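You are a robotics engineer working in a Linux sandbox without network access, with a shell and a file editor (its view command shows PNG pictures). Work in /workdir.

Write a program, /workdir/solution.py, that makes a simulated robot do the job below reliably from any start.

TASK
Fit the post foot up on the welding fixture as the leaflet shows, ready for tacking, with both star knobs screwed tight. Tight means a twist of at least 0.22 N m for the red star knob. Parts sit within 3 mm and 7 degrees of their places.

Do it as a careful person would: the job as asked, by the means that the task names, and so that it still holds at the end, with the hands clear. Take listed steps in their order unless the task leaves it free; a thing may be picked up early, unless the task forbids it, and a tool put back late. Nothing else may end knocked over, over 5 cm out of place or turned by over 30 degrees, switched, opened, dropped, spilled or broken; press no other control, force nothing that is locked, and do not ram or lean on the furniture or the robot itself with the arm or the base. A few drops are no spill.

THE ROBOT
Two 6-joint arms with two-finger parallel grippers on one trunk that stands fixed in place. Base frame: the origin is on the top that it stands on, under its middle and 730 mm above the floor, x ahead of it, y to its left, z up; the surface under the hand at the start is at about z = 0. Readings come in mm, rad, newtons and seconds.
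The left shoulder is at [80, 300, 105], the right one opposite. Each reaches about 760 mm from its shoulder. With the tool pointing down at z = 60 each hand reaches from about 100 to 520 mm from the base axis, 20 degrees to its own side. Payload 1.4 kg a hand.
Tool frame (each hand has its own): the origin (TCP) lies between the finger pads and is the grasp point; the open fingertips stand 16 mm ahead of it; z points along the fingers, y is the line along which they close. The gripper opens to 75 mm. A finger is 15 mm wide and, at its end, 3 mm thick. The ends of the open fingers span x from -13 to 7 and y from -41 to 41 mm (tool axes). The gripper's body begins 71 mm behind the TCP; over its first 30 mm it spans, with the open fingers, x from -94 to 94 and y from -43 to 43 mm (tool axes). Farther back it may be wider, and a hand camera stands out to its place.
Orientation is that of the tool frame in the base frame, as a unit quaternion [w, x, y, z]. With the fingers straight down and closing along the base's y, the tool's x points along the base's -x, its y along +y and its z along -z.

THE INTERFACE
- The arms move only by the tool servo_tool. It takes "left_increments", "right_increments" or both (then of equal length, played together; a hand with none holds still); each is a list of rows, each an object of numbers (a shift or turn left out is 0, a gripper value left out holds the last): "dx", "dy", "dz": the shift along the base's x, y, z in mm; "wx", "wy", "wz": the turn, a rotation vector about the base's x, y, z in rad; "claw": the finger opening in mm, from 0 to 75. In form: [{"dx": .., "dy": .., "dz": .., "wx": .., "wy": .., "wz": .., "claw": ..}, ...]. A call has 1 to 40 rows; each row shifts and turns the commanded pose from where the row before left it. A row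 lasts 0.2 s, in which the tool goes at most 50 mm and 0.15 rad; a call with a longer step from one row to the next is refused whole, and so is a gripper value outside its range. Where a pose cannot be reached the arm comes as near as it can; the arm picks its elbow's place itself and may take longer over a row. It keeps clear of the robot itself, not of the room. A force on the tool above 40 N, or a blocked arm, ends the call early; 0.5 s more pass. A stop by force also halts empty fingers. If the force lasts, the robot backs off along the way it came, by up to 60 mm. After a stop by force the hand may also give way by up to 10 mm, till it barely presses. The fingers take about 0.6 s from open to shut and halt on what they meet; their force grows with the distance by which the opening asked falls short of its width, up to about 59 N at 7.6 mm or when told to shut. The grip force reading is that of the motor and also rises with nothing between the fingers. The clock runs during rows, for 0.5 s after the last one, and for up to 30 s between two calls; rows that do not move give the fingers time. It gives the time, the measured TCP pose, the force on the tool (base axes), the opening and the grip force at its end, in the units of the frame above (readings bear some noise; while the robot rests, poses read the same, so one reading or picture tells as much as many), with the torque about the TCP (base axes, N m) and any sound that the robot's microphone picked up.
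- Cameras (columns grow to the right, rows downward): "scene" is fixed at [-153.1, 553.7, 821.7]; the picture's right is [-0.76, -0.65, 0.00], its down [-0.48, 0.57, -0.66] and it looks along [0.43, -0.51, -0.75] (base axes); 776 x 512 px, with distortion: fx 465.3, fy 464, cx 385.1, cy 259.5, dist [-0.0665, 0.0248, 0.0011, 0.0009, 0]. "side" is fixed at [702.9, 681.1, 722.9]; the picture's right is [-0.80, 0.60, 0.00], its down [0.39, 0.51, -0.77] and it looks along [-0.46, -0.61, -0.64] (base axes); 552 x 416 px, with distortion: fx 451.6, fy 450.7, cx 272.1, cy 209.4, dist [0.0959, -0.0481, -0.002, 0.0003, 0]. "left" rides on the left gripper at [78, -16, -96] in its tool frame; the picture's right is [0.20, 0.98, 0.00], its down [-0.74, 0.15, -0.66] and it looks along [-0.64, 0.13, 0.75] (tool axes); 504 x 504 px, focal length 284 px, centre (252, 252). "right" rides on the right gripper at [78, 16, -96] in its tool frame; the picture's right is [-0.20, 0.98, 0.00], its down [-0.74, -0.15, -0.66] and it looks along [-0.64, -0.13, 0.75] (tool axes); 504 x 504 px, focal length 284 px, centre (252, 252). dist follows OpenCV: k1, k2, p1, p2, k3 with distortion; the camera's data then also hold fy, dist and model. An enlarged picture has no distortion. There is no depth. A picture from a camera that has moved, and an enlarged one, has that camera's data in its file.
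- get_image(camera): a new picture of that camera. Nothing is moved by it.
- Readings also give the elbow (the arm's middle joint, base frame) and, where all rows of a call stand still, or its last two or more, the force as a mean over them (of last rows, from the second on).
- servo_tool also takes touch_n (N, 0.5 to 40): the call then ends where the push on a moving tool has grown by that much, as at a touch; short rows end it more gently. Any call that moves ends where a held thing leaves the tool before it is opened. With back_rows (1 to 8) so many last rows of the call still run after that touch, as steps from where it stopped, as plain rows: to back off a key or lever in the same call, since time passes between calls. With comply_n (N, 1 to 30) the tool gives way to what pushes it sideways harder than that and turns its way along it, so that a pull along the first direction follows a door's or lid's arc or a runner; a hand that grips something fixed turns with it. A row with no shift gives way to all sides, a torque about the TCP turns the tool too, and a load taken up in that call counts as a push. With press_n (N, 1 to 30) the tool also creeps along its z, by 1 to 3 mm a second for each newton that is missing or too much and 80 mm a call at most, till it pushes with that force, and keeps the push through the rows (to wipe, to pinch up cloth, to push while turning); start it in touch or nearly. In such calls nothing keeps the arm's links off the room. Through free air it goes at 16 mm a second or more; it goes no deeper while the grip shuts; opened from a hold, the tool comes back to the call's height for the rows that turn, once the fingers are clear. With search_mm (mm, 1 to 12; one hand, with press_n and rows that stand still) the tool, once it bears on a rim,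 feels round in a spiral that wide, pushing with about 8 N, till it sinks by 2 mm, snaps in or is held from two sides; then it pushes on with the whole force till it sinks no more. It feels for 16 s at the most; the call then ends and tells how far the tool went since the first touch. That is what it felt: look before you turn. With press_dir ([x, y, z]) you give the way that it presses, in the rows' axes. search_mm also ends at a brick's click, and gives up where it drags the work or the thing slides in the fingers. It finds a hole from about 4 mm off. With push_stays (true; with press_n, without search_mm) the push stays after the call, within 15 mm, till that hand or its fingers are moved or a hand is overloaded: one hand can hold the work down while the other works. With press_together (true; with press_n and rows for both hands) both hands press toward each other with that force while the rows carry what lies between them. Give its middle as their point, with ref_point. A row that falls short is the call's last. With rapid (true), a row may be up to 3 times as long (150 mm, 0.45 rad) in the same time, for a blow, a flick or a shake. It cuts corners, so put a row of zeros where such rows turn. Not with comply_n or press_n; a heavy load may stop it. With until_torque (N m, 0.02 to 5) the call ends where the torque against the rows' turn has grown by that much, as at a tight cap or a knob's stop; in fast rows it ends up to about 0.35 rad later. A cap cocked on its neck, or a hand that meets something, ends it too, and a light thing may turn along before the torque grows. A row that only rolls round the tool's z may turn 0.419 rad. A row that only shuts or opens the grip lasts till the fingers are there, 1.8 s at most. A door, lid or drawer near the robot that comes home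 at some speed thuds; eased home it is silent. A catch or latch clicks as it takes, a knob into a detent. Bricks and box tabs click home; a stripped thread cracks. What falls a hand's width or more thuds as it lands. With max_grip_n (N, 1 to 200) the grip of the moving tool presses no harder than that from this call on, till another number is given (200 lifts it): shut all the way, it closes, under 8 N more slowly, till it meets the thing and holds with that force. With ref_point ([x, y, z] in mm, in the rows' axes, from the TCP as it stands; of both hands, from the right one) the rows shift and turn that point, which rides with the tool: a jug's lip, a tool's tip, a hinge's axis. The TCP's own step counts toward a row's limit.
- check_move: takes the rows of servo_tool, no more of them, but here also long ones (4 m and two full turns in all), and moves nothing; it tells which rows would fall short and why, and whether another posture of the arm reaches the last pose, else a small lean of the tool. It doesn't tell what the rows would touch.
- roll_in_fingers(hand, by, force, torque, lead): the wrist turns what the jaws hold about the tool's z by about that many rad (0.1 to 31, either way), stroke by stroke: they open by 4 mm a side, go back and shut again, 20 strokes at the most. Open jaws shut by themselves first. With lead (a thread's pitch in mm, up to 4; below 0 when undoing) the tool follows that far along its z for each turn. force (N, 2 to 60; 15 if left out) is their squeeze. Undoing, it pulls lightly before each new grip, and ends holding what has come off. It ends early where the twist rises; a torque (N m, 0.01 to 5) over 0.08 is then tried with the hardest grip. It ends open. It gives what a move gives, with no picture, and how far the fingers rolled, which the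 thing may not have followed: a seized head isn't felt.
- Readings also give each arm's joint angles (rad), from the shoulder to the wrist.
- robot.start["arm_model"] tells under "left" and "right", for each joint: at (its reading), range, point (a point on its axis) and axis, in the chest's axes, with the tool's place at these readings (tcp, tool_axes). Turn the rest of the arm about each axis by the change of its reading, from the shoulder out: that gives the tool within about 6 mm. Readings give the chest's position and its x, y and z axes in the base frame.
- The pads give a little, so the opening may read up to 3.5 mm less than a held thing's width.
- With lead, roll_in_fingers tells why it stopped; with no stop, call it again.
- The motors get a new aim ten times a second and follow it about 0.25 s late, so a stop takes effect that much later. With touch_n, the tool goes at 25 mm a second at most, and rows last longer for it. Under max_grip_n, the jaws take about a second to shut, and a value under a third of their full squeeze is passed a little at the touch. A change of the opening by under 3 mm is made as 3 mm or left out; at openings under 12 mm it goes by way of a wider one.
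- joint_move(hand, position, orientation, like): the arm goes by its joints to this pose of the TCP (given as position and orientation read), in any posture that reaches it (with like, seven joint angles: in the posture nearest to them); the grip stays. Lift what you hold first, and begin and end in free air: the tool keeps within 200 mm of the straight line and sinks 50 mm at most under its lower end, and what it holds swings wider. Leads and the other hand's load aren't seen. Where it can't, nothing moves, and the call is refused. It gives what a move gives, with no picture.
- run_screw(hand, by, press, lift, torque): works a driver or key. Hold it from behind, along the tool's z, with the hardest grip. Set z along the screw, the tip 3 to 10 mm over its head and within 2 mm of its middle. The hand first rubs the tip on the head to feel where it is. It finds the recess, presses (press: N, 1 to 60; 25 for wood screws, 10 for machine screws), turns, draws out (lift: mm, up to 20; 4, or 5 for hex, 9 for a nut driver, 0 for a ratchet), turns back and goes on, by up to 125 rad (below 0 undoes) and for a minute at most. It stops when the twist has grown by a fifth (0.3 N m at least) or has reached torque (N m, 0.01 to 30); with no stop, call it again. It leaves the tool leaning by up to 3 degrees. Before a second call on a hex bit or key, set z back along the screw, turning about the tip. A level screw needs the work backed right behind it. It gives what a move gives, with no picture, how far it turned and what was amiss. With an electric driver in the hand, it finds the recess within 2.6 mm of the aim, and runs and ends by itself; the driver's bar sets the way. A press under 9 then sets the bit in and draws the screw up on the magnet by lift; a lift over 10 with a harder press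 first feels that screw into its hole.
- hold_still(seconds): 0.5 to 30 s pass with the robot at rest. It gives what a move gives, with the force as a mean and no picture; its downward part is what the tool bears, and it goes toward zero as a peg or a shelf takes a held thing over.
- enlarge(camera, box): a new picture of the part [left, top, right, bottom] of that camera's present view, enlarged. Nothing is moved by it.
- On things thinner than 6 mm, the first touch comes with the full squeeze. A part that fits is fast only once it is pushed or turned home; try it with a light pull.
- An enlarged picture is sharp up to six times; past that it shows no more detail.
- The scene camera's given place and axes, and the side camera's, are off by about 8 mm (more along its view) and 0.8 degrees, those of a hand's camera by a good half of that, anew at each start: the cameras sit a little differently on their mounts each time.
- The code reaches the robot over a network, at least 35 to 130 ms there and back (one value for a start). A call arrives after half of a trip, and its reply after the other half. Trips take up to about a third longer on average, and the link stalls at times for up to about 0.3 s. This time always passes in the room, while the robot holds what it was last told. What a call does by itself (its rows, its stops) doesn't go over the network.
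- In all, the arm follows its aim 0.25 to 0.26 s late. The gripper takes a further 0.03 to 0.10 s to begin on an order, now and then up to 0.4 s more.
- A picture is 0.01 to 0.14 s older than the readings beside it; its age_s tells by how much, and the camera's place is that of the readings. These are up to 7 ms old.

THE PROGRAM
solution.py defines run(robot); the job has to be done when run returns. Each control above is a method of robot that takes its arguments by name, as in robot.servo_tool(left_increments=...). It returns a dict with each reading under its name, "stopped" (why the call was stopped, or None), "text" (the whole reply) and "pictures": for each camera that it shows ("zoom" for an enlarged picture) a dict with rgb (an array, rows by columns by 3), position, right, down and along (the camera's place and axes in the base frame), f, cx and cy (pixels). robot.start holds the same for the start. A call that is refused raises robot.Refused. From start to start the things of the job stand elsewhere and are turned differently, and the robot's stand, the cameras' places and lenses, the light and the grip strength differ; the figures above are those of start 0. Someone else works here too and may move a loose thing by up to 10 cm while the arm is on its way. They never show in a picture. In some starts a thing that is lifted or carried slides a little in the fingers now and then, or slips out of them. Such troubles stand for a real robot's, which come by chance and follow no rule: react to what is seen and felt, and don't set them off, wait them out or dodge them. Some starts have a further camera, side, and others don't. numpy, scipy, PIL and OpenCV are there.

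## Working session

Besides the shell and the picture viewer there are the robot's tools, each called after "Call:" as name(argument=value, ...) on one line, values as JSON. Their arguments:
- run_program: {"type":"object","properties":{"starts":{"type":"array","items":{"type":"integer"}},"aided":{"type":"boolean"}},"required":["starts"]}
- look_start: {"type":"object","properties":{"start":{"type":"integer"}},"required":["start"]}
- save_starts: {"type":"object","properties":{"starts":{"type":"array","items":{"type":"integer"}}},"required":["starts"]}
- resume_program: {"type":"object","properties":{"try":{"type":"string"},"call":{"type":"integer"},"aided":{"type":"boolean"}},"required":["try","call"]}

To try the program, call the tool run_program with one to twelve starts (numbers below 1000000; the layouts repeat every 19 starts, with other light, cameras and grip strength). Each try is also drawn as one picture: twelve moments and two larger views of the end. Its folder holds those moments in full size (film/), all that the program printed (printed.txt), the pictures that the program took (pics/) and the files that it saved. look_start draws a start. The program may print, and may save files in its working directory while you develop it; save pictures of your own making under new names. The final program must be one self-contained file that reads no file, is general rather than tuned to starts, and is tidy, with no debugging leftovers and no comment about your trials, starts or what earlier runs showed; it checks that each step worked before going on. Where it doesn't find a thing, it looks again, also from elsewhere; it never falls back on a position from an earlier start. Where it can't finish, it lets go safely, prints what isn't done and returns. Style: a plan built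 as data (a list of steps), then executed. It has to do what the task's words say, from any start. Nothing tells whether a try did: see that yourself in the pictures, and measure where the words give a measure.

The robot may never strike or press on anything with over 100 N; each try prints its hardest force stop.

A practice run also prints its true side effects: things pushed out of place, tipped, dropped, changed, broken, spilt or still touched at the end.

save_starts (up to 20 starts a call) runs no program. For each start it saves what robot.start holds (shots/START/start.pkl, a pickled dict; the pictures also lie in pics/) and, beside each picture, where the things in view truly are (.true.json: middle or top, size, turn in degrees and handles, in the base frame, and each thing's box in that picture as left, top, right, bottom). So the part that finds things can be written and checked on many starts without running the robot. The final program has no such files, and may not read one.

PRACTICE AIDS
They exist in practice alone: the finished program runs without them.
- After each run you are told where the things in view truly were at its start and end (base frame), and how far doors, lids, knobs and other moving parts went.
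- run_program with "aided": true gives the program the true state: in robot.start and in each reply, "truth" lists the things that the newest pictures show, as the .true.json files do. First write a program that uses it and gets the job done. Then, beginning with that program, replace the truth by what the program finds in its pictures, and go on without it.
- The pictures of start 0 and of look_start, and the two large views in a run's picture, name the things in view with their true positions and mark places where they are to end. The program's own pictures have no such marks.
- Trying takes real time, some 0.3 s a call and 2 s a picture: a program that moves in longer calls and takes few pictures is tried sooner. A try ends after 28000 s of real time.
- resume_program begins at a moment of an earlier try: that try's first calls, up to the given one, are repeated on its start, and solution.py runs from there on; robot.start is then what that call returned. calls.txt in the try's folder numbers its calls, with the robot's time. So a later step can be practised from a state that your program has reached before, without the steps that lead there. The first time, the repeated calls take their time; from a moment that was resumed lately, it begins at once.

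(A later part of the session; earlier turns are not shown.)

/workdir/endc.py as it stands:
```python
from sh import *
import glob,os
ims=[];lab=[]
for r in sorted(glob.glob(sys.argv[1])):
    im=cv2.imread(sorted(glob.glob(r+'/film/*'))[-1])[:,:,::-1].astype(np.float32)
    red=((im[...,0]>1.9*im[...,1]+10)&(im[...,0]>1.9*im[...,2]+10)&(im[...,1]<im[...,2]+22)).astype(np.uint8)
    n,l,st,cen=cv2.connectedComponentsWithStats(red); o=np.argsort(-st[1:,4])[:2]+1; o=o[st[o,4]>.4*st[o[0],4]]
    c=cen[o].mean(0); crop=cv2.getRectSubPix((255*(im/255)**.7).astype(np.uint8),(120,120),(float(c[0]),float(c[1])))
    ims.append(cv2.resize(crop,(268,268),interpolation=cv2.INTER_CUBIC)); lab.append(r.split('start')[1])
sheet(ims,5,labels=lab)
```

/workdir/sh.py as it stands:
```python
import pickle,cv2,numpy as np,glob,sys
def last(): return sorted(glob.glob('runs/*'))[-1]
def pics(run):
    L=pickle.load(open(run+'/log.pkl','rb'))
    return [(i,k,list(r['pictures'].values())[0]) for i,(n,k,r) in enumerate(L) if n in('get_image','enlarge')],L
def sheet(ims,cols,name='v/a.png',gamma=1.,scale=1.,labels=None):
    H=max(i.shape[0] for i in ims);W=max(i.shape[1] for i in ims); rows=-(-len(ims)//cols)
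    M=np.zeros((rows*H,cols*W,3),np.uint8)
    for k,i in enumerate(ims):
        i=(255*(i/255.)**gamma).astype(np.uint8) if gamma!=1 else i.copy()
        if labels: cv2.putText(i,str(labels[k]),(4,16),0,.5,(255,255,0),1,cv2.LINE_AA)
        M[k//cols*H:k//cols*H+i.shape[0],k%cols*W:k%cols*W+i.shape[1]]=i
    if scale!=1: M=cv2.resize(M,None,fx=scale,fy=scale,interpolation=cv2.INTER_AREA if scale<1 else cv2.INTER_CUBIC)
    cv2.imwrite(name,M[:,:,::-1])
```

Call:
run_program(starts=[138,139,140,141,142,143,144,145,146,147])

```text
start 138: the program ran to its end; ended at 1718 s after 594 calls; force stops 0; side effects: none; picture: runs/048_start138/film.png
truly, at the start (base frame, mm): slotted sole plate middle [420.0, -420.0, 18.0], turned -90.0 degrees; crown plate middle [420.0, -560.0, 17.0], turned -90.0 degrees; socket pipe middle [473.0, -139.0, 43.0], turned -96.0 degrees; rest bar middle [381.0, 300.0, 14.0], turned 54.0 degrees; locating pin middle [96.0, 95.0, 24.0], turned -121.0 degrees; heel post middle [276.0, 325.0, 21.0], turned -127.0 degrees; clamp strap middle [421.0, 196.0, 10.0], turned -8.0 degrees; gusset plate middle [272.0, -579.0, 31.0], turned -90.0 degrees; cheek plate middle [272.0, -430.0, 40.0], turned -90.0 degrees; web plate middle [272.0, -508.0, 36.0], turned -90.0 degrees; rest bar middle [110.0, 26.0, 14.0], turned -116.0 degrees; locating pin middle [88.0, -106.0, 24.0], turned 78.0 degrees; heel post middle [443.0, -76.0, 21.0], turned 58.0 degrees; clamp strap middle [487.0, 6.0, 6.0], turned -78.0 degrees; gusset plate middle [328.0, -579.0, 31.0], turned -90.0 degrees; cheek plate middle [328.0, -430.0, 40.0], turned -90.0 degrees
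truly, at the end (base frame, mm): slotted sole plate middle [305.0, -164.0, 42.0], turned 91.0 degrees; crown plate middle [305.0, -164.0, 99.0], turned 91.0 degrees; socket pipe middle [305.0, -165.0, 88.0], turned -82.0 degrees; rest bar middle [305.0, -135.0, 24.0], turned -90.0 degrees; locating pin middle [305.0, -105.0, 35.0], turned -48.0 degrees; heel post middle [305.0, -45.0, 32.0], turned 128.0 degrees; clamp strap middle [306.0, -66.0, 52.0], turned 90.0 degrees; gusset plate middle [306.0, -198.0, 59.0], turned -90.0 degrees; cheek plate middle [290.0, -164.0, 67.0], turned 91.0 degrees; web plate middle [305.0, -181.0, 75.0], turned -179.0 degrees; rest bar middle [305.0, -195.0, 25.0], turned -90.0 degrees; locating pin middle [305.0, -225.0, 35.0], turned 93.0 degrees; heel post middle [305.0, -285.0, 32.0], turned -46.0 degrees; clamp strap middle [306.0, -264.0, 52.0], turned -90.0 degrees; gusset plate middle [305.0, -130.0, 58.0], turned 91.0 degrees; cheek plate middle [320.0, -164.0, 67.0], turned 91.0 degrees

start 139: the program ran to its end; ended at 1712 s after 581 calls; force stops 0; side effects: none; picture: runs/048_start139/film.png
truly, at the start (base frame, mm): slotted sole plate middle [420.0, -420.0, 18.0], turned -90.0 degrees; crown plate middle [427.0, -559.0, 17.0], turned -91.0 degrees; socket pipe middle [486.0, -174.0, 43.0], turned -51.0 degrees; rest bar middle [477.0, 14.0, 14.0], turned -151.0 degrees; locating pin middle [233.0, 220.0, 24.0], turned -168.0 degrees; heel post middle [445.0, 240.0, 21.0], turned -71.0 degrees; clamp strap middle [546.0, 154.0, 6.0], turned -130.0 degrees; gusset plate middle [272.0, -579.0, 31.0], turned -90.0 degrees; cheek plate middle [272.0, -430.0, 40.0], turned -90.0 degrees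; web plate middle [272.0, -508.0, 36.0], turned -90.0 degrees; rest bar middle [393.0, 39.0, 14.0], turned 105.0 degrees; locating pin middle [115.0, -43.0, 24.0], turned 0.0 degrees; heel post middle [423.0, -43.0, 21.0], turned 163.0 degrees; clamp strap middle [135.0, 68.0, 6.0], turned -31.0 degrees; gusset plate middle [328.0, -579.0, 31.0], turned -90.0 degrees; cheek plate middle [328.0, -430.0, 40.0], turned -90.0 degrees
truly, at the end (base frame, mm): slotted sole plate middle [305.0, -164.0, 42.0], turned 91.0 degrees; crown plate middle [304.0, -165.0, 99.0], turned 91.0 degrees; socket pipe middle [305.0, -165.0, 88.0], turned -35.0 degrees; rest bar middle [305.0, -195.0, 25.0], turned -90.0 degrees; locating pin middle [305.0, -105.0, 35.0], turned 103.0 degrees; heel post middle [305.0, -45.0, 32.0], turned -146.0 degrees; clamp strap middle [306.0, -67.0, 52.0], turned 90.0 degrees; gusset plate middle [306.0, -198.0, 58.0], turned -89.0 degrees; cheek plate middle [290.0, -165.0, 67.0], turned 91.0 degrees; web plate middle [305.0, -182.0, 75.0], turned 1.0 degrees; rest bar middle [305.0, -135.0, 24.0], turned 90.0 degrees; locating pin middle [305.0, -225.0, 35.0], turned 11.0 degrees; heel post middle [305.0, -285.0, 32.0], turned 72.0 degrees; clamp strap middle [306.0, -263.0, 52.0], turned -91.0 degrees; gusset plate middle [305.0, -130.0, 58.0], turned 91.0 degrees; cheek plate middle [320.0, -164.0, 67.0], turned 91.0 degrees

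start 140: the program ran to its end; ended at 1685 s after 591 calls; force stops 0; side effects: none; picture: runs/048_start140/film.png
truly, at the start (base frame, mm): slotted sole plate middle [420.0, -220.0, 18.0], turned -90.0 degrees; crown plate middle [411.0, -356.0, 17.0], turned -90.0 degrees; socket pipe middle [472.0, 53.0, 43.0], turned -115.0 degrees; rest bar middle [371.0, 559.0, 14.0], turned 46.0 degrees; locating pin middle [298.0, 253.0, 31.0], turned -36.0 degrees; heel post middle [144.0, -10.0, 21.0], turned -118.0 degrees; clamp strap middle [473.0, 448.0, 6.0], turned 141.0 degrees; gusset plate middle [272.0, -379.0, 31.0], turned -90.0 degrees; cheek plate middle [272.0, -230.0, 40.0], turned -90.0 degrees; web plate middle [272.0, -308.0, 36.0], turned -90.0 degrees; rest bar middle [211.0, 334.0, 17.0], turned 68.0 degrees; locating pin middle [398.0, 492.0, 24.0], turned 17.0 degrees; heel post middle [213.0, 164.0, 21.0], turned -45.0 degrees; clamp strap middle [473.0, 128.0, 6.0], turned 112.0 degrees; gusset plate middle [328.0, -379.0, 31.0], turned -90.0 degrees; cheek plate middle [328.0, -230.0, 40.0], turned -90.0 degrees
truly, at the end (base frame, mm): slotted sole plate middle [305.0, 36.0, 42.0], turned -89.0 degrees; crown plate middle [303.0, 36.0, 99.0], turned 91.0 degrees; socket pipe middle [304.0, 35.0, 88.0], turned -129.0 degrees; rest bar middle [305.0, 65.0, 24.0], turned -90.0 degrees; locating pin middle [305.0, -25.0, 35.0], turned 168.0 degrees; heel post middle [305.0, -85.0, 32.0], turned -103.0 degrees; clamp strap middle [305.0, 133.0, 52.0], turned 90.0 degrees; gusset plate middle [305.0, 1.0, 58.0], turned -91.0 degrees; cheek plate middle [289.0, 36.0, 67.0], turned -89.0 degrees; web plate middle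 [304.0, 19.0, 75.0], turned 1.0 degrees; rest bar middle [305.0, 5.0, 25.0], turned 90.0 degrees; locating pin middle [305.0, 95.0, 35.0], turned -102.0 degrees; heel post middle [305.0, 155.0, 32.0], turned -134.0 degrees; clamp strap middle [306.0, -63.0, 52.0], turned -90.0 degrees; gusset plate middle [304.0, 70.0, 58.0], turned 90.0 degrees; cheek plate middle [319.0, 36.0, 67.0], turned -89.0 degrees
While fitting the clamp strap at (0, -90): the left hand missed the clamp strap.

start 141: the program ran to its end; ended at 1922 s after 644 calls; force stops 0; side effects: none; picture: runs/048_start141/film.png
truly, at the start (base frame, mm): slotted sole plate middle [420.0, -320.0, 18.0], turned -90.0 degrees; crown plate middle [424.0, -459.0, 17.0], turned -93.0 degrees; socket pipe middle [450.0, -173.0, 43.0], turned -60.0 degrees; rest bar middle [445.0, 142.0, 8.0], turned 178.0 degrees; locating pin middle [194.0, 235.0, 24.0], turned 173.0 degrees; heel post middle [104.0, 112.0, 21.0], turned 152.0 degrees; clamp strap middle [470.0, 323.0, 6.0], turned -33.0 degrees; gusset plate middle [272.0, -479.0, 31.0], turned -90.0 degrees; cheek plate middle [272.0, -330.0, 40.0], turned -90.0 degrees; web plate middle [272.0, -408.0, 36.0], turned -90.0 degrees; rest bar middle [556.0, 270.0, 14.0], turned 169.0 degrees; locating pin middle [387.0, 190.0, 24.0], turned -131.0 degrees; heel post middle [394.0, 408.0, 21.0], turned 21.0 degrees; clamp strap middle [490.0, 46.0, 6.0], turned 98.0 degrees; gusset plate middle [328.0, -479.0, 31.0], turned -90.0 degrees; cheek plate middle [328.0, -330.0, 40.0], turned -90.0 degrees
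truly, at the end (base frame, mm): slotted sole plate middle [305.0, -64.0, 42.0], turned -89.0 degrees; crown plate middle [306.0, -63.0, 99.0], turned 91.0 degrees; socket pipe middle [306.0, -63.0, 88.0], turned -45.0 degrees; rest bar middle [305.0, -95.0, 25.0], turned 90.0 degrees; locating pin middle [305.0, -5.0, 35.0], turned 79.0 degrees; heel post middle [305.0, -185.0, 32.0], turned 91.0 degrees; clamp strap middle [306.0, 35.0, 52.0], turned 90.0 degrees; gusset plate middle [306.0, -98.0, 58.0], turned -89.0 degrees; cheek plate middle [290.0, -64.0, 67.0], turned 91.0 degrees; web plate middle [305.0, -81.0, 75.0], turned 1.0 degrees; rest bar middle [305.0, -35.0, 24.0], turned 90.0 degrees; locating pin middle [305.0, -125.0, 35.0], turned 169.0 degrees; heel post middle [305.0, 55.0, 32.0], turned -84.0 degrees; clamp strap middle [306.0, -163.0, 52.0], turned -91.0 degrees; gusset plate middle [305.0, -29.0, 58.0], turned 91.0 degrees; cheek plate middle [320.0, -64.0, 67.0], turned 91.0 degrees

start 142: the program ran to its end; ended at 1919 s after 628 calls; force stops 0; side effects: none; picture: runs/048_start142/film.png
truly, at the start (base frame, mm): slotted sole plate middle [420.0, -420.0, 18.0], turned -90.0 degrees; crown plate middle [416.0, -566.0, 17.0], turned -93.0 degrees; socket pipe middle [476.0, -223.0, 43.0], turned -104.0 degrees; rest bar middle [389.0, 154.0, 15.0], turned 175.0 degrees; locating pin middle [460.0, 336.0, 24.0], turned 98.0 degrees; heel post middle [111.0, -178.0, 21.0], turned -157.0 degrees; clamp strap middle [488.0, 76.0, 6.0], turned -13.0 degrees; gusset plate middle [272.0, -579.0, 31.0], turned -90.0 degrees; cheek plate middle [272.0, -430.0, 40.0], turned -90.0 degrees; web plate middle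 [272.0, -508.0, 36.0], turned -90.0 degrees; rest bar middle [187.0, 50.0, 14.0], turned -102.0 degrees; locating pin middle [112.0, 107.0, 24.0], turned -87.0 degrees; heel post middle [433.0, -160.0, 21.0], turned 141.0 degrees; clamp strap middle [454.0, 201.0, 6.0], turned -63.0 degrees; gusset plate middle [328.0, -579.0, 31.0], turned -90.0 degrees; cheek plate middle [328.0, -430.0, 40.0], turned -90.0 degrees
truly, at the end (base frame, mm): slotted sole plate middle [305.0, -165.0, 42.0], turned 91.0 degrees; crown plate middle [305.0, -164.0, 99.0], turned 91.0 degrees; socket pipe middle [305.0, -165.0, 88.0], turned -91.0 degrees; rest bar middle [305.0, -135.0, 24.0], turned -90.0 degrees; locating pin middle [305.0, -105.0, 35.0], turned 21.0 degrees; heel post middle [305.0, -285.0, 32.0], turned 51.0 degrees; clamp strap middle [306.0, -264.0, 52.0], turned -91.0 degrees; gusset plate middle [306.0, -199.0, 58.0], turned -90.0 degrees; cheek plate middle [290.0, -165.0, 67.0], turned 91.0 degrees; web plate middle [305.0, -181.0, 75.0], turned -179.0 degrees; rest bar middle [305.0, -195.0, 25.0], turned 90.0 degrees; locating pin middle [305.0, -225.0, 35.0], turned -75.0 degrees; heel post middle [305.0, -45.0, 32.0], turned -176.0 degrees; clamp strap middle [306.0, -67.0, 52.0], turned 90.0 degrees; gusset plate middle [305.0, -131.0, 58.0], turned 91.0 degrees; cheek plate middle [320.0, -164.0, 67.0], turned 91.0 degrees

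start 143: the program ran to its end; ended at 1758 s after 606 calls; force stops 0; side effects: none; picture: runs/048_start143/film.png
truly, at the start (base frame, mm): slotted sole plate middle [420.0, -70.0, 18.0], turned -90.0 degrees; crown plate middle [420.0, -210.0, 17.0], turned -90.0 degrees; socket pipe middle [396.0, 51.0, 43.0], turned -56.0 degrees; rest bar middle [158.0, 572.0, 14.0], turned 163.0 degrees; locating pin middle [496.0, 452.0, 24.0], turned -117.0 degrees; heel post middle [452.0, 240.0, 21.0], turned 59.0 degrees; clamp strap middle [135.0, 175.0, 6.0], turned -95.0 degrees; gusset plate middle [272.0, -229.0, 31.0], turned -90.0 degrees; cheek plate middle [272.0, -80.0, 40.0], turned -90.0 degrees; web plate middle [272.0, -158.0, 36.0], turned -90.0 degrees; rest bar middle [270.0, 379.0, 12.0], turned 151.0 degrees; locating pin middle [507.0, 249.0, 24.0], turned -73.0 degrees; heel post middle [491.0, 635.0, 21.0], turned 140.0 degrees; clamp strap middle [544.0, 513.0, 6.0], turned 149.0 degrees; gusset plate middle [328.0, -229.0, 31.0], turned -90.0 degrees; cheek plate middle [328.0, -80.0, 40.0], turned -90.0 degrees
truly, at the end (base frame, mm): slotted sole plate middle [305.0, 186.0, 42.0], turned -89.0 degrees; crown plate middle [304.0, 186.0, 99.0], turned -89.0 degrees; socket pipe middle [304.0, 186.0, 88.0], turned -56.0 degrees; rest bar middle [305.0, 215.0, 24.0], turned 90.0 degrees; locating pin middle [305.0, 245.0, 35.0], turned 147.0 degrees; heel post middle [305.0, 65.0, 32.0], turned 16.0 degrees; clamp strap middle [306.0, 86.0, 52.0], turned -91.0 degrees; gusset plate middle [305.0, 151.0, 58.0], turned -89.0 degrees; cheek plate middle [290.0, 185.0, 67.0], turned -89.0 degrees; web plate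 middle [305.0, 169.0, 75.0], turned -179.0 degrees; rest bar middle [305.0, 155.0, 25.0], turned -90.0 degrees; locating pin middle [305.0, 125.0, 35.0], turned -168.0 degrees; heel post middle [305.0, 305.0, 32.0], turned -24.0 degrees; clamp strap middle [304.0, 285.0, 52.0], turned 90.0 degrees; gusset plate middle [305.0, 220.0, 58.0], turned 91.0 degrees; cheek plate middle [320.0, 186.0, 67.0], turned -89.0 degrees

start 144: the program ran to its end; ended at 1749 s after 600 calls; force stops 0; side effects: none; picture: runs/048_start144/film.png
truly, at the start (base frame, mm): slotted sole plate middle [420.0, -420.0, 18.0], turned -90.0 degrees; crown plate middle [420.0, -560.0, 17.0], turned -90.0 degrees; socket pipe middle [513.0, -156.0, 43.0], turned -84.0 degrees; rest bar middle [124.0, 139.0, 14.0], turned -145.0 degrees; locating pin middle [404.0, 281.0, 10.0], turned 81.0 degrees; heel post middle [442.0, -35.0, 21.0], turned 136.0 degrees; clamp strap middle [153.0, 322.0, 6.0], turned -76.0 degrees; gusset plate middle [272.0, -579.0, 31.0], turned -90.0 degrees; cheek plate middle [272.0, -430.0, 40.0], turned -90.0 degrees; web plate middle [272.0, -508.0, 36.0], turned -90.0 degrees; rest bar middle [511.0, 205.0, 14.0], turned 121.0 degrees; locating pin middle [500.0, -91.0, 24.0], turned 180.0 degrees; heel post middle [186.0, 32.0, 21.0], turned -82.0 degrees; clamp strap middle [145.0, -31.0, 6.0], turned 65.0 degrees; gusset plate middle [328.0, -579.0, 31.0], turned -90.0 degrees; cheek plate middle [328.0, -430.0, 40.0], turned -90.0 degrees
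truly, at the end (base frame, mm): slotted sole plate middle [305.0, -164.0, 42.0], turned 90.0 degrees; crown plate middle [304.0, -164.0, 99.0], turned 91.0 degrees; socket pipe middle [304.0, -164.0, 88.0], turned -85.0 degrees; rest bar middle [305.0, -195.0, 25.0], turned 90.0 degrees; locating pin middle [305.0, -105.0, 35.0], turned 132.0 degrees; heel post middle [305.0, -285.0, 32.0], turned 45.0 degrees; clamp strap middle [306.0, -65.0, 52.0], turned 90.0 degrees; gusset plate middle [305.0, -198.0, 58.0], turned -89.0 degrees; cheek plate middle [289.0, -164.0, 67.0], turned 90.0 degrees; web plate middle [304.0, -181.0, 75.0], turned -180.0 degrees; rest bar middle [305.0, -135.0, 24.0], turned 90.0 degrees; locating pin middle [305.0, -225.0, 35.0], turned -122.0 degrees; heel post middle [305.0, -45.0, 32.0], turned -97.0 degrees; clamp strap middle [306.0, -265.0, 52.0], turned -91.0 degrees; gusset plate middle [305.0, -130.0, 58.0], turned 91.0 degrees; cheek plate middle [320.0, -164.0, 67.0], turned 90.0 degrees

start 145: the program ran to its end; ended at 2058 s after 718 calls; force stops 0; side effects: none; picture: runs/048_start145/film.png
truly, at the start (base frame, mm): slotted sole plate middle [420.0, -220.0, 18.0], turned -90.0 degrees; crown plate middle [421.0, -353.0, 17.0], turned -97.0 degrees; socket pipe middle [433.0, -7.0, 43.0], turned -58.0 degrees; rest bar middle [501.0, 471.0, 14.0], turned -149.0 degrees; locating pin middle [518.0, 252.0, 24.0], turned 30.0 degrees; heel post middle [211.0, 33.0, 21.0], turned -49.0 degrees; clamp strap middle [479.0, 187.0, 6.0], turned 180.0 degrees; gusset plate middle [272.0, -379.0, 31.0], turned -90.0 degrees; cheek plate middle [272.0, -230.0, 40.0], turned -90.0 degrees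; web plate middle [272.0, -308.0, 36.0], turned -90.0 degrees; rest bar middle [298.0, 522.0, 16.0], turned -166.0 degrees; locating pin middle [473.0, 51.0, 24.0], turned -43.0 degrees; heel post middle [424.0, 131.0, 21.0], turned 154.0 degrees; clamp strap middle [387.0, 252.0, 15.0], turned 43.0 degrees; gusset plate middle [328.0, -379.0, 31.0], turned -90.0 degrees; cheek plate middle [328.0, -230.0, 40.0], turned -90.0 degrees
truly, at the end (base frame, mm): slotted sole plate middle [305.0, 36.0, 42.0], turned -90.0 degrees; crown plate middle [305.0, 36.0, 99.0], turned -92.0 degrees; socket pipe middle [306.0, 36.0, 89.0], turned -43.0 degrees; rest bar middle [305.0, 5.0, 25.0], turned 90.0 degrees; locating pin middle [305.0, 95.0, 35.0], turned -56.0 degrees; heel post middle [305.0, -85.0, 32.0], turned 72.0 degrees; clamp strap middle [306.0, -64.0, 52.0], turned -91.0 degrees; gusset plate middle [305.0, 2.0, 58.0], turned -92.0 degrees; cheek plate middle [290.0, 36.0, 67.0], turned -90.0 degrees; web plate middle [305.0, 19.0, 75.0], turned 0.0 degrees; rest bar middle [305.0, 65.0, 24.0], turned 90.0 degrees; locating pin middle [305.0, -25.0, 35.0], turned 147.0 degrees; heel post middle [305.0, 155.0, 32.0], turned 96.0 degrees; clamp strap middle [306.0, 133.0, 52.0], turned 90.0 degrees; gusset plate middle [305.0, 71.0, 58.0], turned 90.0 degrees; cheek plate middle [321.0, 36.0, 67.0], turned -90.0 degrees
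While fitting the locating pin at (0, -60): the left arm was stopped in row 7 (left hand): the held thing left the tool; the commanded pose is now the measured one.
While fitting the socket pipe at (0, 0): the socket pipe does not show in its place.

start 146: the program ran to its end; ended at 1623 s after 552 calls; force stops 0; side effects: none; picture: runs/048_start146/film.png
truly, at the start (base frame, mm): slotted sole plate middle [420.0, -220.0, 18.0], turned -90.0 degrees; crown plate middle [419.0, -366.0, 17.0], turned -91.0 degrees; socket pipe middle [400.0, 3.0, 43.0], turned -76.0 degrees; rest bar middle [380.0, 537.0, 14.0], turned 63.0 degrees; locating pin middle [566.0, 361.0, 24.0], turned 22.0 degrees; heel post middle [360.0, 225.0, 10.0], turned 68.0 degrees; clamp strap middle [583.0, 203.0, 6.0], turned 122.0 degrees; gusset plate middle [272.0, -379.0, 31.0], turned -90.0 degrees; cheek plate middle [272.0, -230.0, 40.0], turned -90.0 degrees; web plate middle [272.0, -308.0, 36.0], turned -90.0 degrees; rest bar middle [493.0, 369.0, 14.0], turned 124.0 degrees; locating pin middle [191.0, 314.0, 24.0], turned 28.0 degrees; heel post middle [133.0, 160.0, 21.0], turned -127.0 degrees; clamp strap middle [139.0, 77.0, 6.0], turned -124.0 degrees; gusset plate middle [328.0, -379.0, 31.0], turned -90.0 degrees; cheek plate middle [328.0, -230.0, 40.0], turned -90.0 degrees
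truly, at the end (base frame, mm): slotted sole plate middle [305.0, 36.0, 42.0], turned -90.0 degrees; crown plate middle [304.0, 35.0, 99.0], turned 90.0 degrees; socket pipe middle [304.0, 35.0, 88.0], turned -63.0 degrees; rest bar middle [305.0, 65.0, 24.0], turned 90.0 degrees; locating pin middle [305.0, 95.0, 35.0], turned -57.0 degrees; heel post middle [305.0, 155.0, 32.0], turned 169.0 degrees; clamp strap middle [305.0, 134.0, 52.0], turned 91.0 degrees; gusset plate middle [305.0, 2.0, 59.0], turned -90.0 degrees; cheek plate middle [290.0, 36.0, 67.0], turned -90.0 degrees; web plate middle [305.0, 19.0, 75.0], turned 0.0 degrees; rest bar middle [305.0, 5.0, 25.0], turned 90.0 degrees; locating pin middle [305.0, -25.0, 35.0], turned -101.0 degrees; heel post middle [305.0, -85.0, 32.0], turned -111.0 degrees; clamp strap middle [306.0, -64.0, 52.0], turned -92.0 degrees; gusset plate middle [305.0, 71.0, 58.0], turned 90.0 degrees; cheek plate middle [320.0, 36.0, 67.0], turned -90.0 degrees

start 147: the program ran to its end; ended at 1705 s after 581 calls; force stops 0; side effects: none; picture: runs/048_start147/film.png
truly, at the start (base frame, mm): slotted sole plate middle [420.0, -70.0, 18.0], turned -90.0 degrees; crown plate middle [420.0, -210.0, 17.0], turned -90.0 degrees; socket pipe middle [421.0, 153.0, 43.0], turned -93.0 degrees; rest bar middle [388.0, 688.0, 14.0], turned -138.0 degrees; locating pin middle [433.0, 612.0, 24.0], turned -65.0 degrees; heel post middle [257.0, 373.0, 21.0], turned 175.0 degrees; clamp strap middle [470.0, 360.0, 6.0], turned 94.0 degrees; gusset plate middle [272.0, -229.0, 31.0], turned -90.0 degrees; cheek plate middle [272.0, -80.0, 40.0], turned -90.0 degrees; web plate middle [272.0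, -158.0, 36.0], turned -90.0 degrees; rest bar middle [178.0, 386.0, 14.0], turned 155.0 degrees; locating pin middle [367.0, 438.0, 24.0], turned 159.0 degrees; heel post middle [530.0, 490.0, 21.0], turned -142.0 degrees; clamp strap middle [172.0, 671.0, 6.0], turned 154.0 degrees; gusset plate middle [328.0, -229.0, 31.0], turned -90.0 degrees; cheek plate middle [328.0, -80.0, 40.0], turned -90.0 degrees
truly, at the end (base frame, mm): slotted sole plate middle [306.0, 186.0, 42.0], turned -89.0 degrees; crown plate middle [304.0, 185.0, 99.0], turned -89.0 degrees; socket pipe middle [304.0, 184.0, 88.0], turned -108.0 degrees; rest bar middle [305.0, 215.0, 24.0], turned -90.0 degrees; locating pin middle [305.0, 245.0, 35.0], turned -123.0 degrees; heel post middle [305.0, 65.0, 32.0], turned 25.0 degrees; clamp strap middle [306.0, 86.0, 52.0], turned -90.0 degrees; gusset plate middle [306.0, 152.0, 59.0], turned -89.0 degrees; cheek plate middle [290.0, 185.0, 67.0], turned -89.0 degrees; web plate middle [305.0, 169.0, 75.0], turned 1.0 degrees; rest bar middle [305.0, 155.0, 25.0], turned 90.0 degrees; locating pin middle [305.0, 125.0, 35.0], turned 56.0 degrees; heel post middle [305.0, 305.0, 32.0], turned 54.0 degrees; clamp strap middle [305.0, 285.0, 52.0], turned 90.0 degrees; gusset plate middle [306.0, 220.0, 58.0], turned 91.0 degrees; cheek plate middle [320.0, 186.0, 67.0], turned -89.0 degrees
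While fitting the rest bar at (0, 30): the left arm cannot reach a pose.
```

```bash
cd /workdir; cmp solution.py solution_048.py && cmp solution.py runs/048_start147/solution.py && echo "same as tested"; grep -n "open(\|pickle\|note(\"\|keep(\|truth\|import " solution.py | head -20; grep -c "Stopped" runs/048_start*/printed.txt | tr '\n' ' '; python3 - <<'E'
import cv2,numpy as np,glob,os
rows=[]
for d in sorted(glob.glob('runs/048_start*')):
    fs=sorted((int(os.path.basename(f).split('_')[0]),f) for f in glob.glob(d+'/pics/*.png'))
    tiles=[]
    for n,f in fs[-2:]:
        im=cv2.resize(cv2.imread(f),(300,300),interpolation=cv2.INTER_AREA)
        im=(255*(im/255.)**.7).astype(np.uint8); cv2.putText(im,d[-3:],(3,18),0,.6,(0,255,255),2); tiles.append(im)
    rows.append(np.vstack(tiles))
cv2.imwrite('v/b.png',np.vstack([np.hstack(rows[:5]),np.hstack(rows[5:])]))
E
python3 endc.py 'runs/048_start*'
```

```text
same as tested
2:import collections
3:import contextlib
4:import functools
5:import itertools
6:import math
8:import cv2
9:import numpy as np
10:from scipy.spatial import ConvexHull
runs/048_start138/printed.txt:0 runs/048_start139/printed.txt:0 runs/048_start140/printed.txt:0 runs/048_start141/printed.txt:0 runs/048_start142/printed.txt:0 runs/048_start143/printed.txt:0 runs/048_start144/printed.txt:0 runs/048_start145/printed.txt:0 runs/048_start146/printed.txt:0 runs/048_start147/printed.txt:0 
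```

View /workdir/v/a.png

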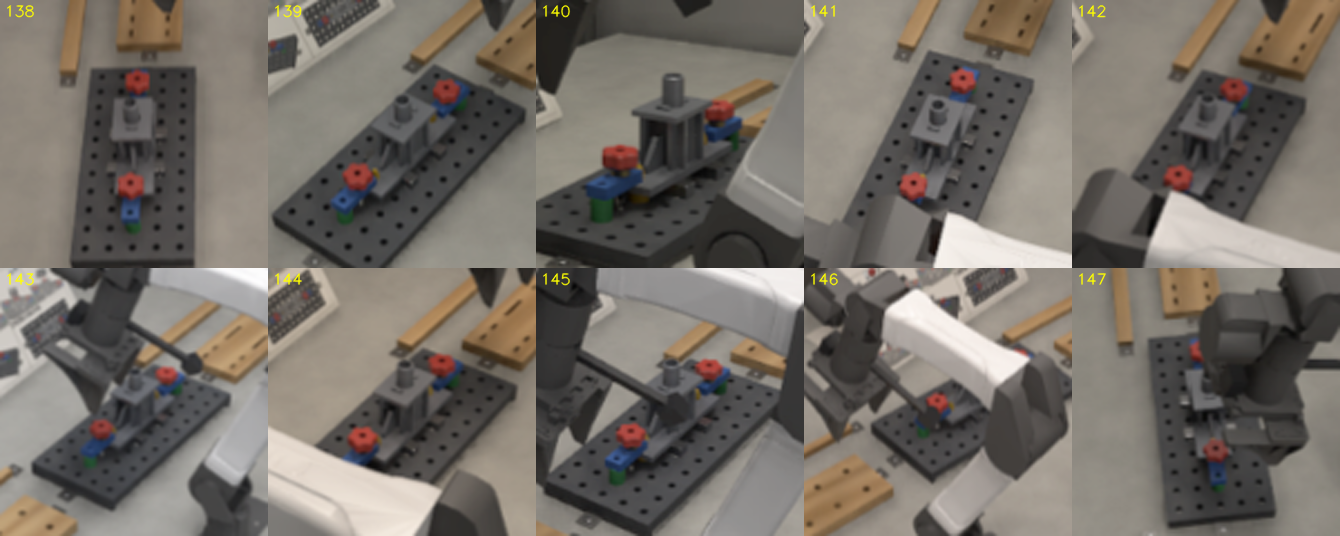

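View /workdir/v/b.png

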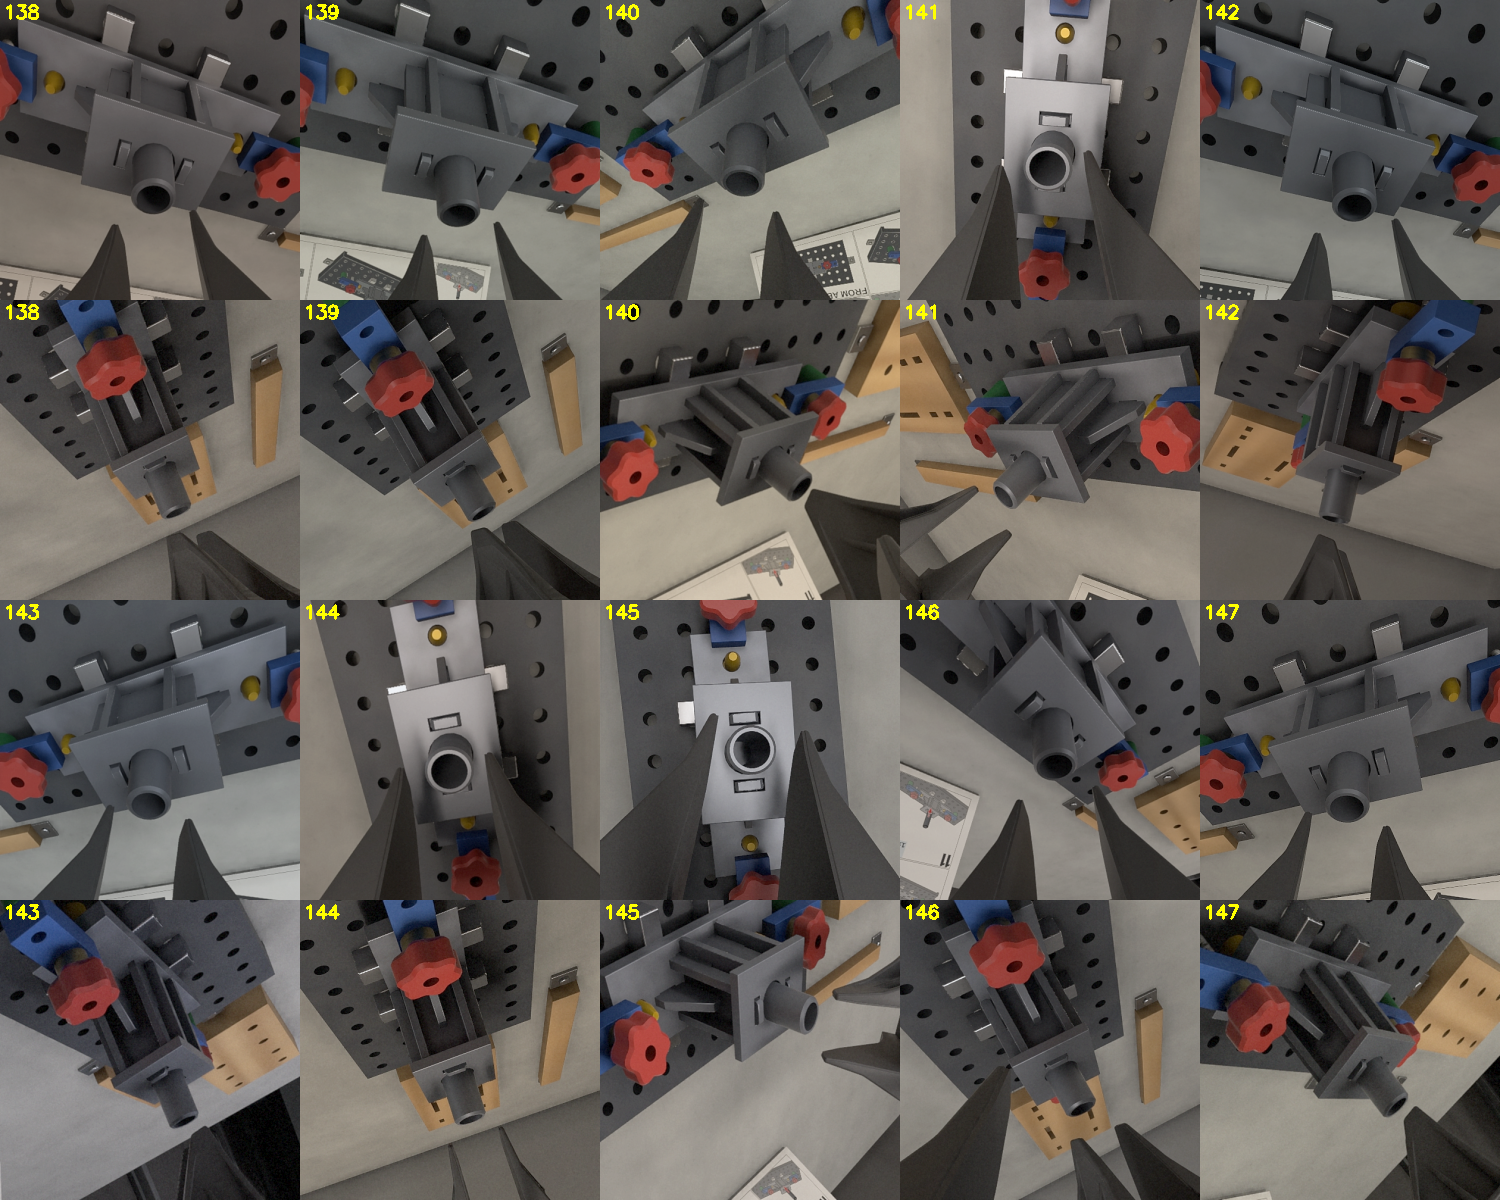

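```bash
cd /workdir && cmp solution.py solution_048.py && echo identical && wc -l solution.py && python3 -m py_compile solution.py && echo compiles && ls -d */ | head -50
```

```text
identical
2582 solution.py
compiles
__pycache__/
pics/
runs/
shots/
src/
src_0035/
src_034/
src_037/
src_038/
src_040/
src_041/
src_042/
src_044/
src_046/
src_048/
start0/
v/
```

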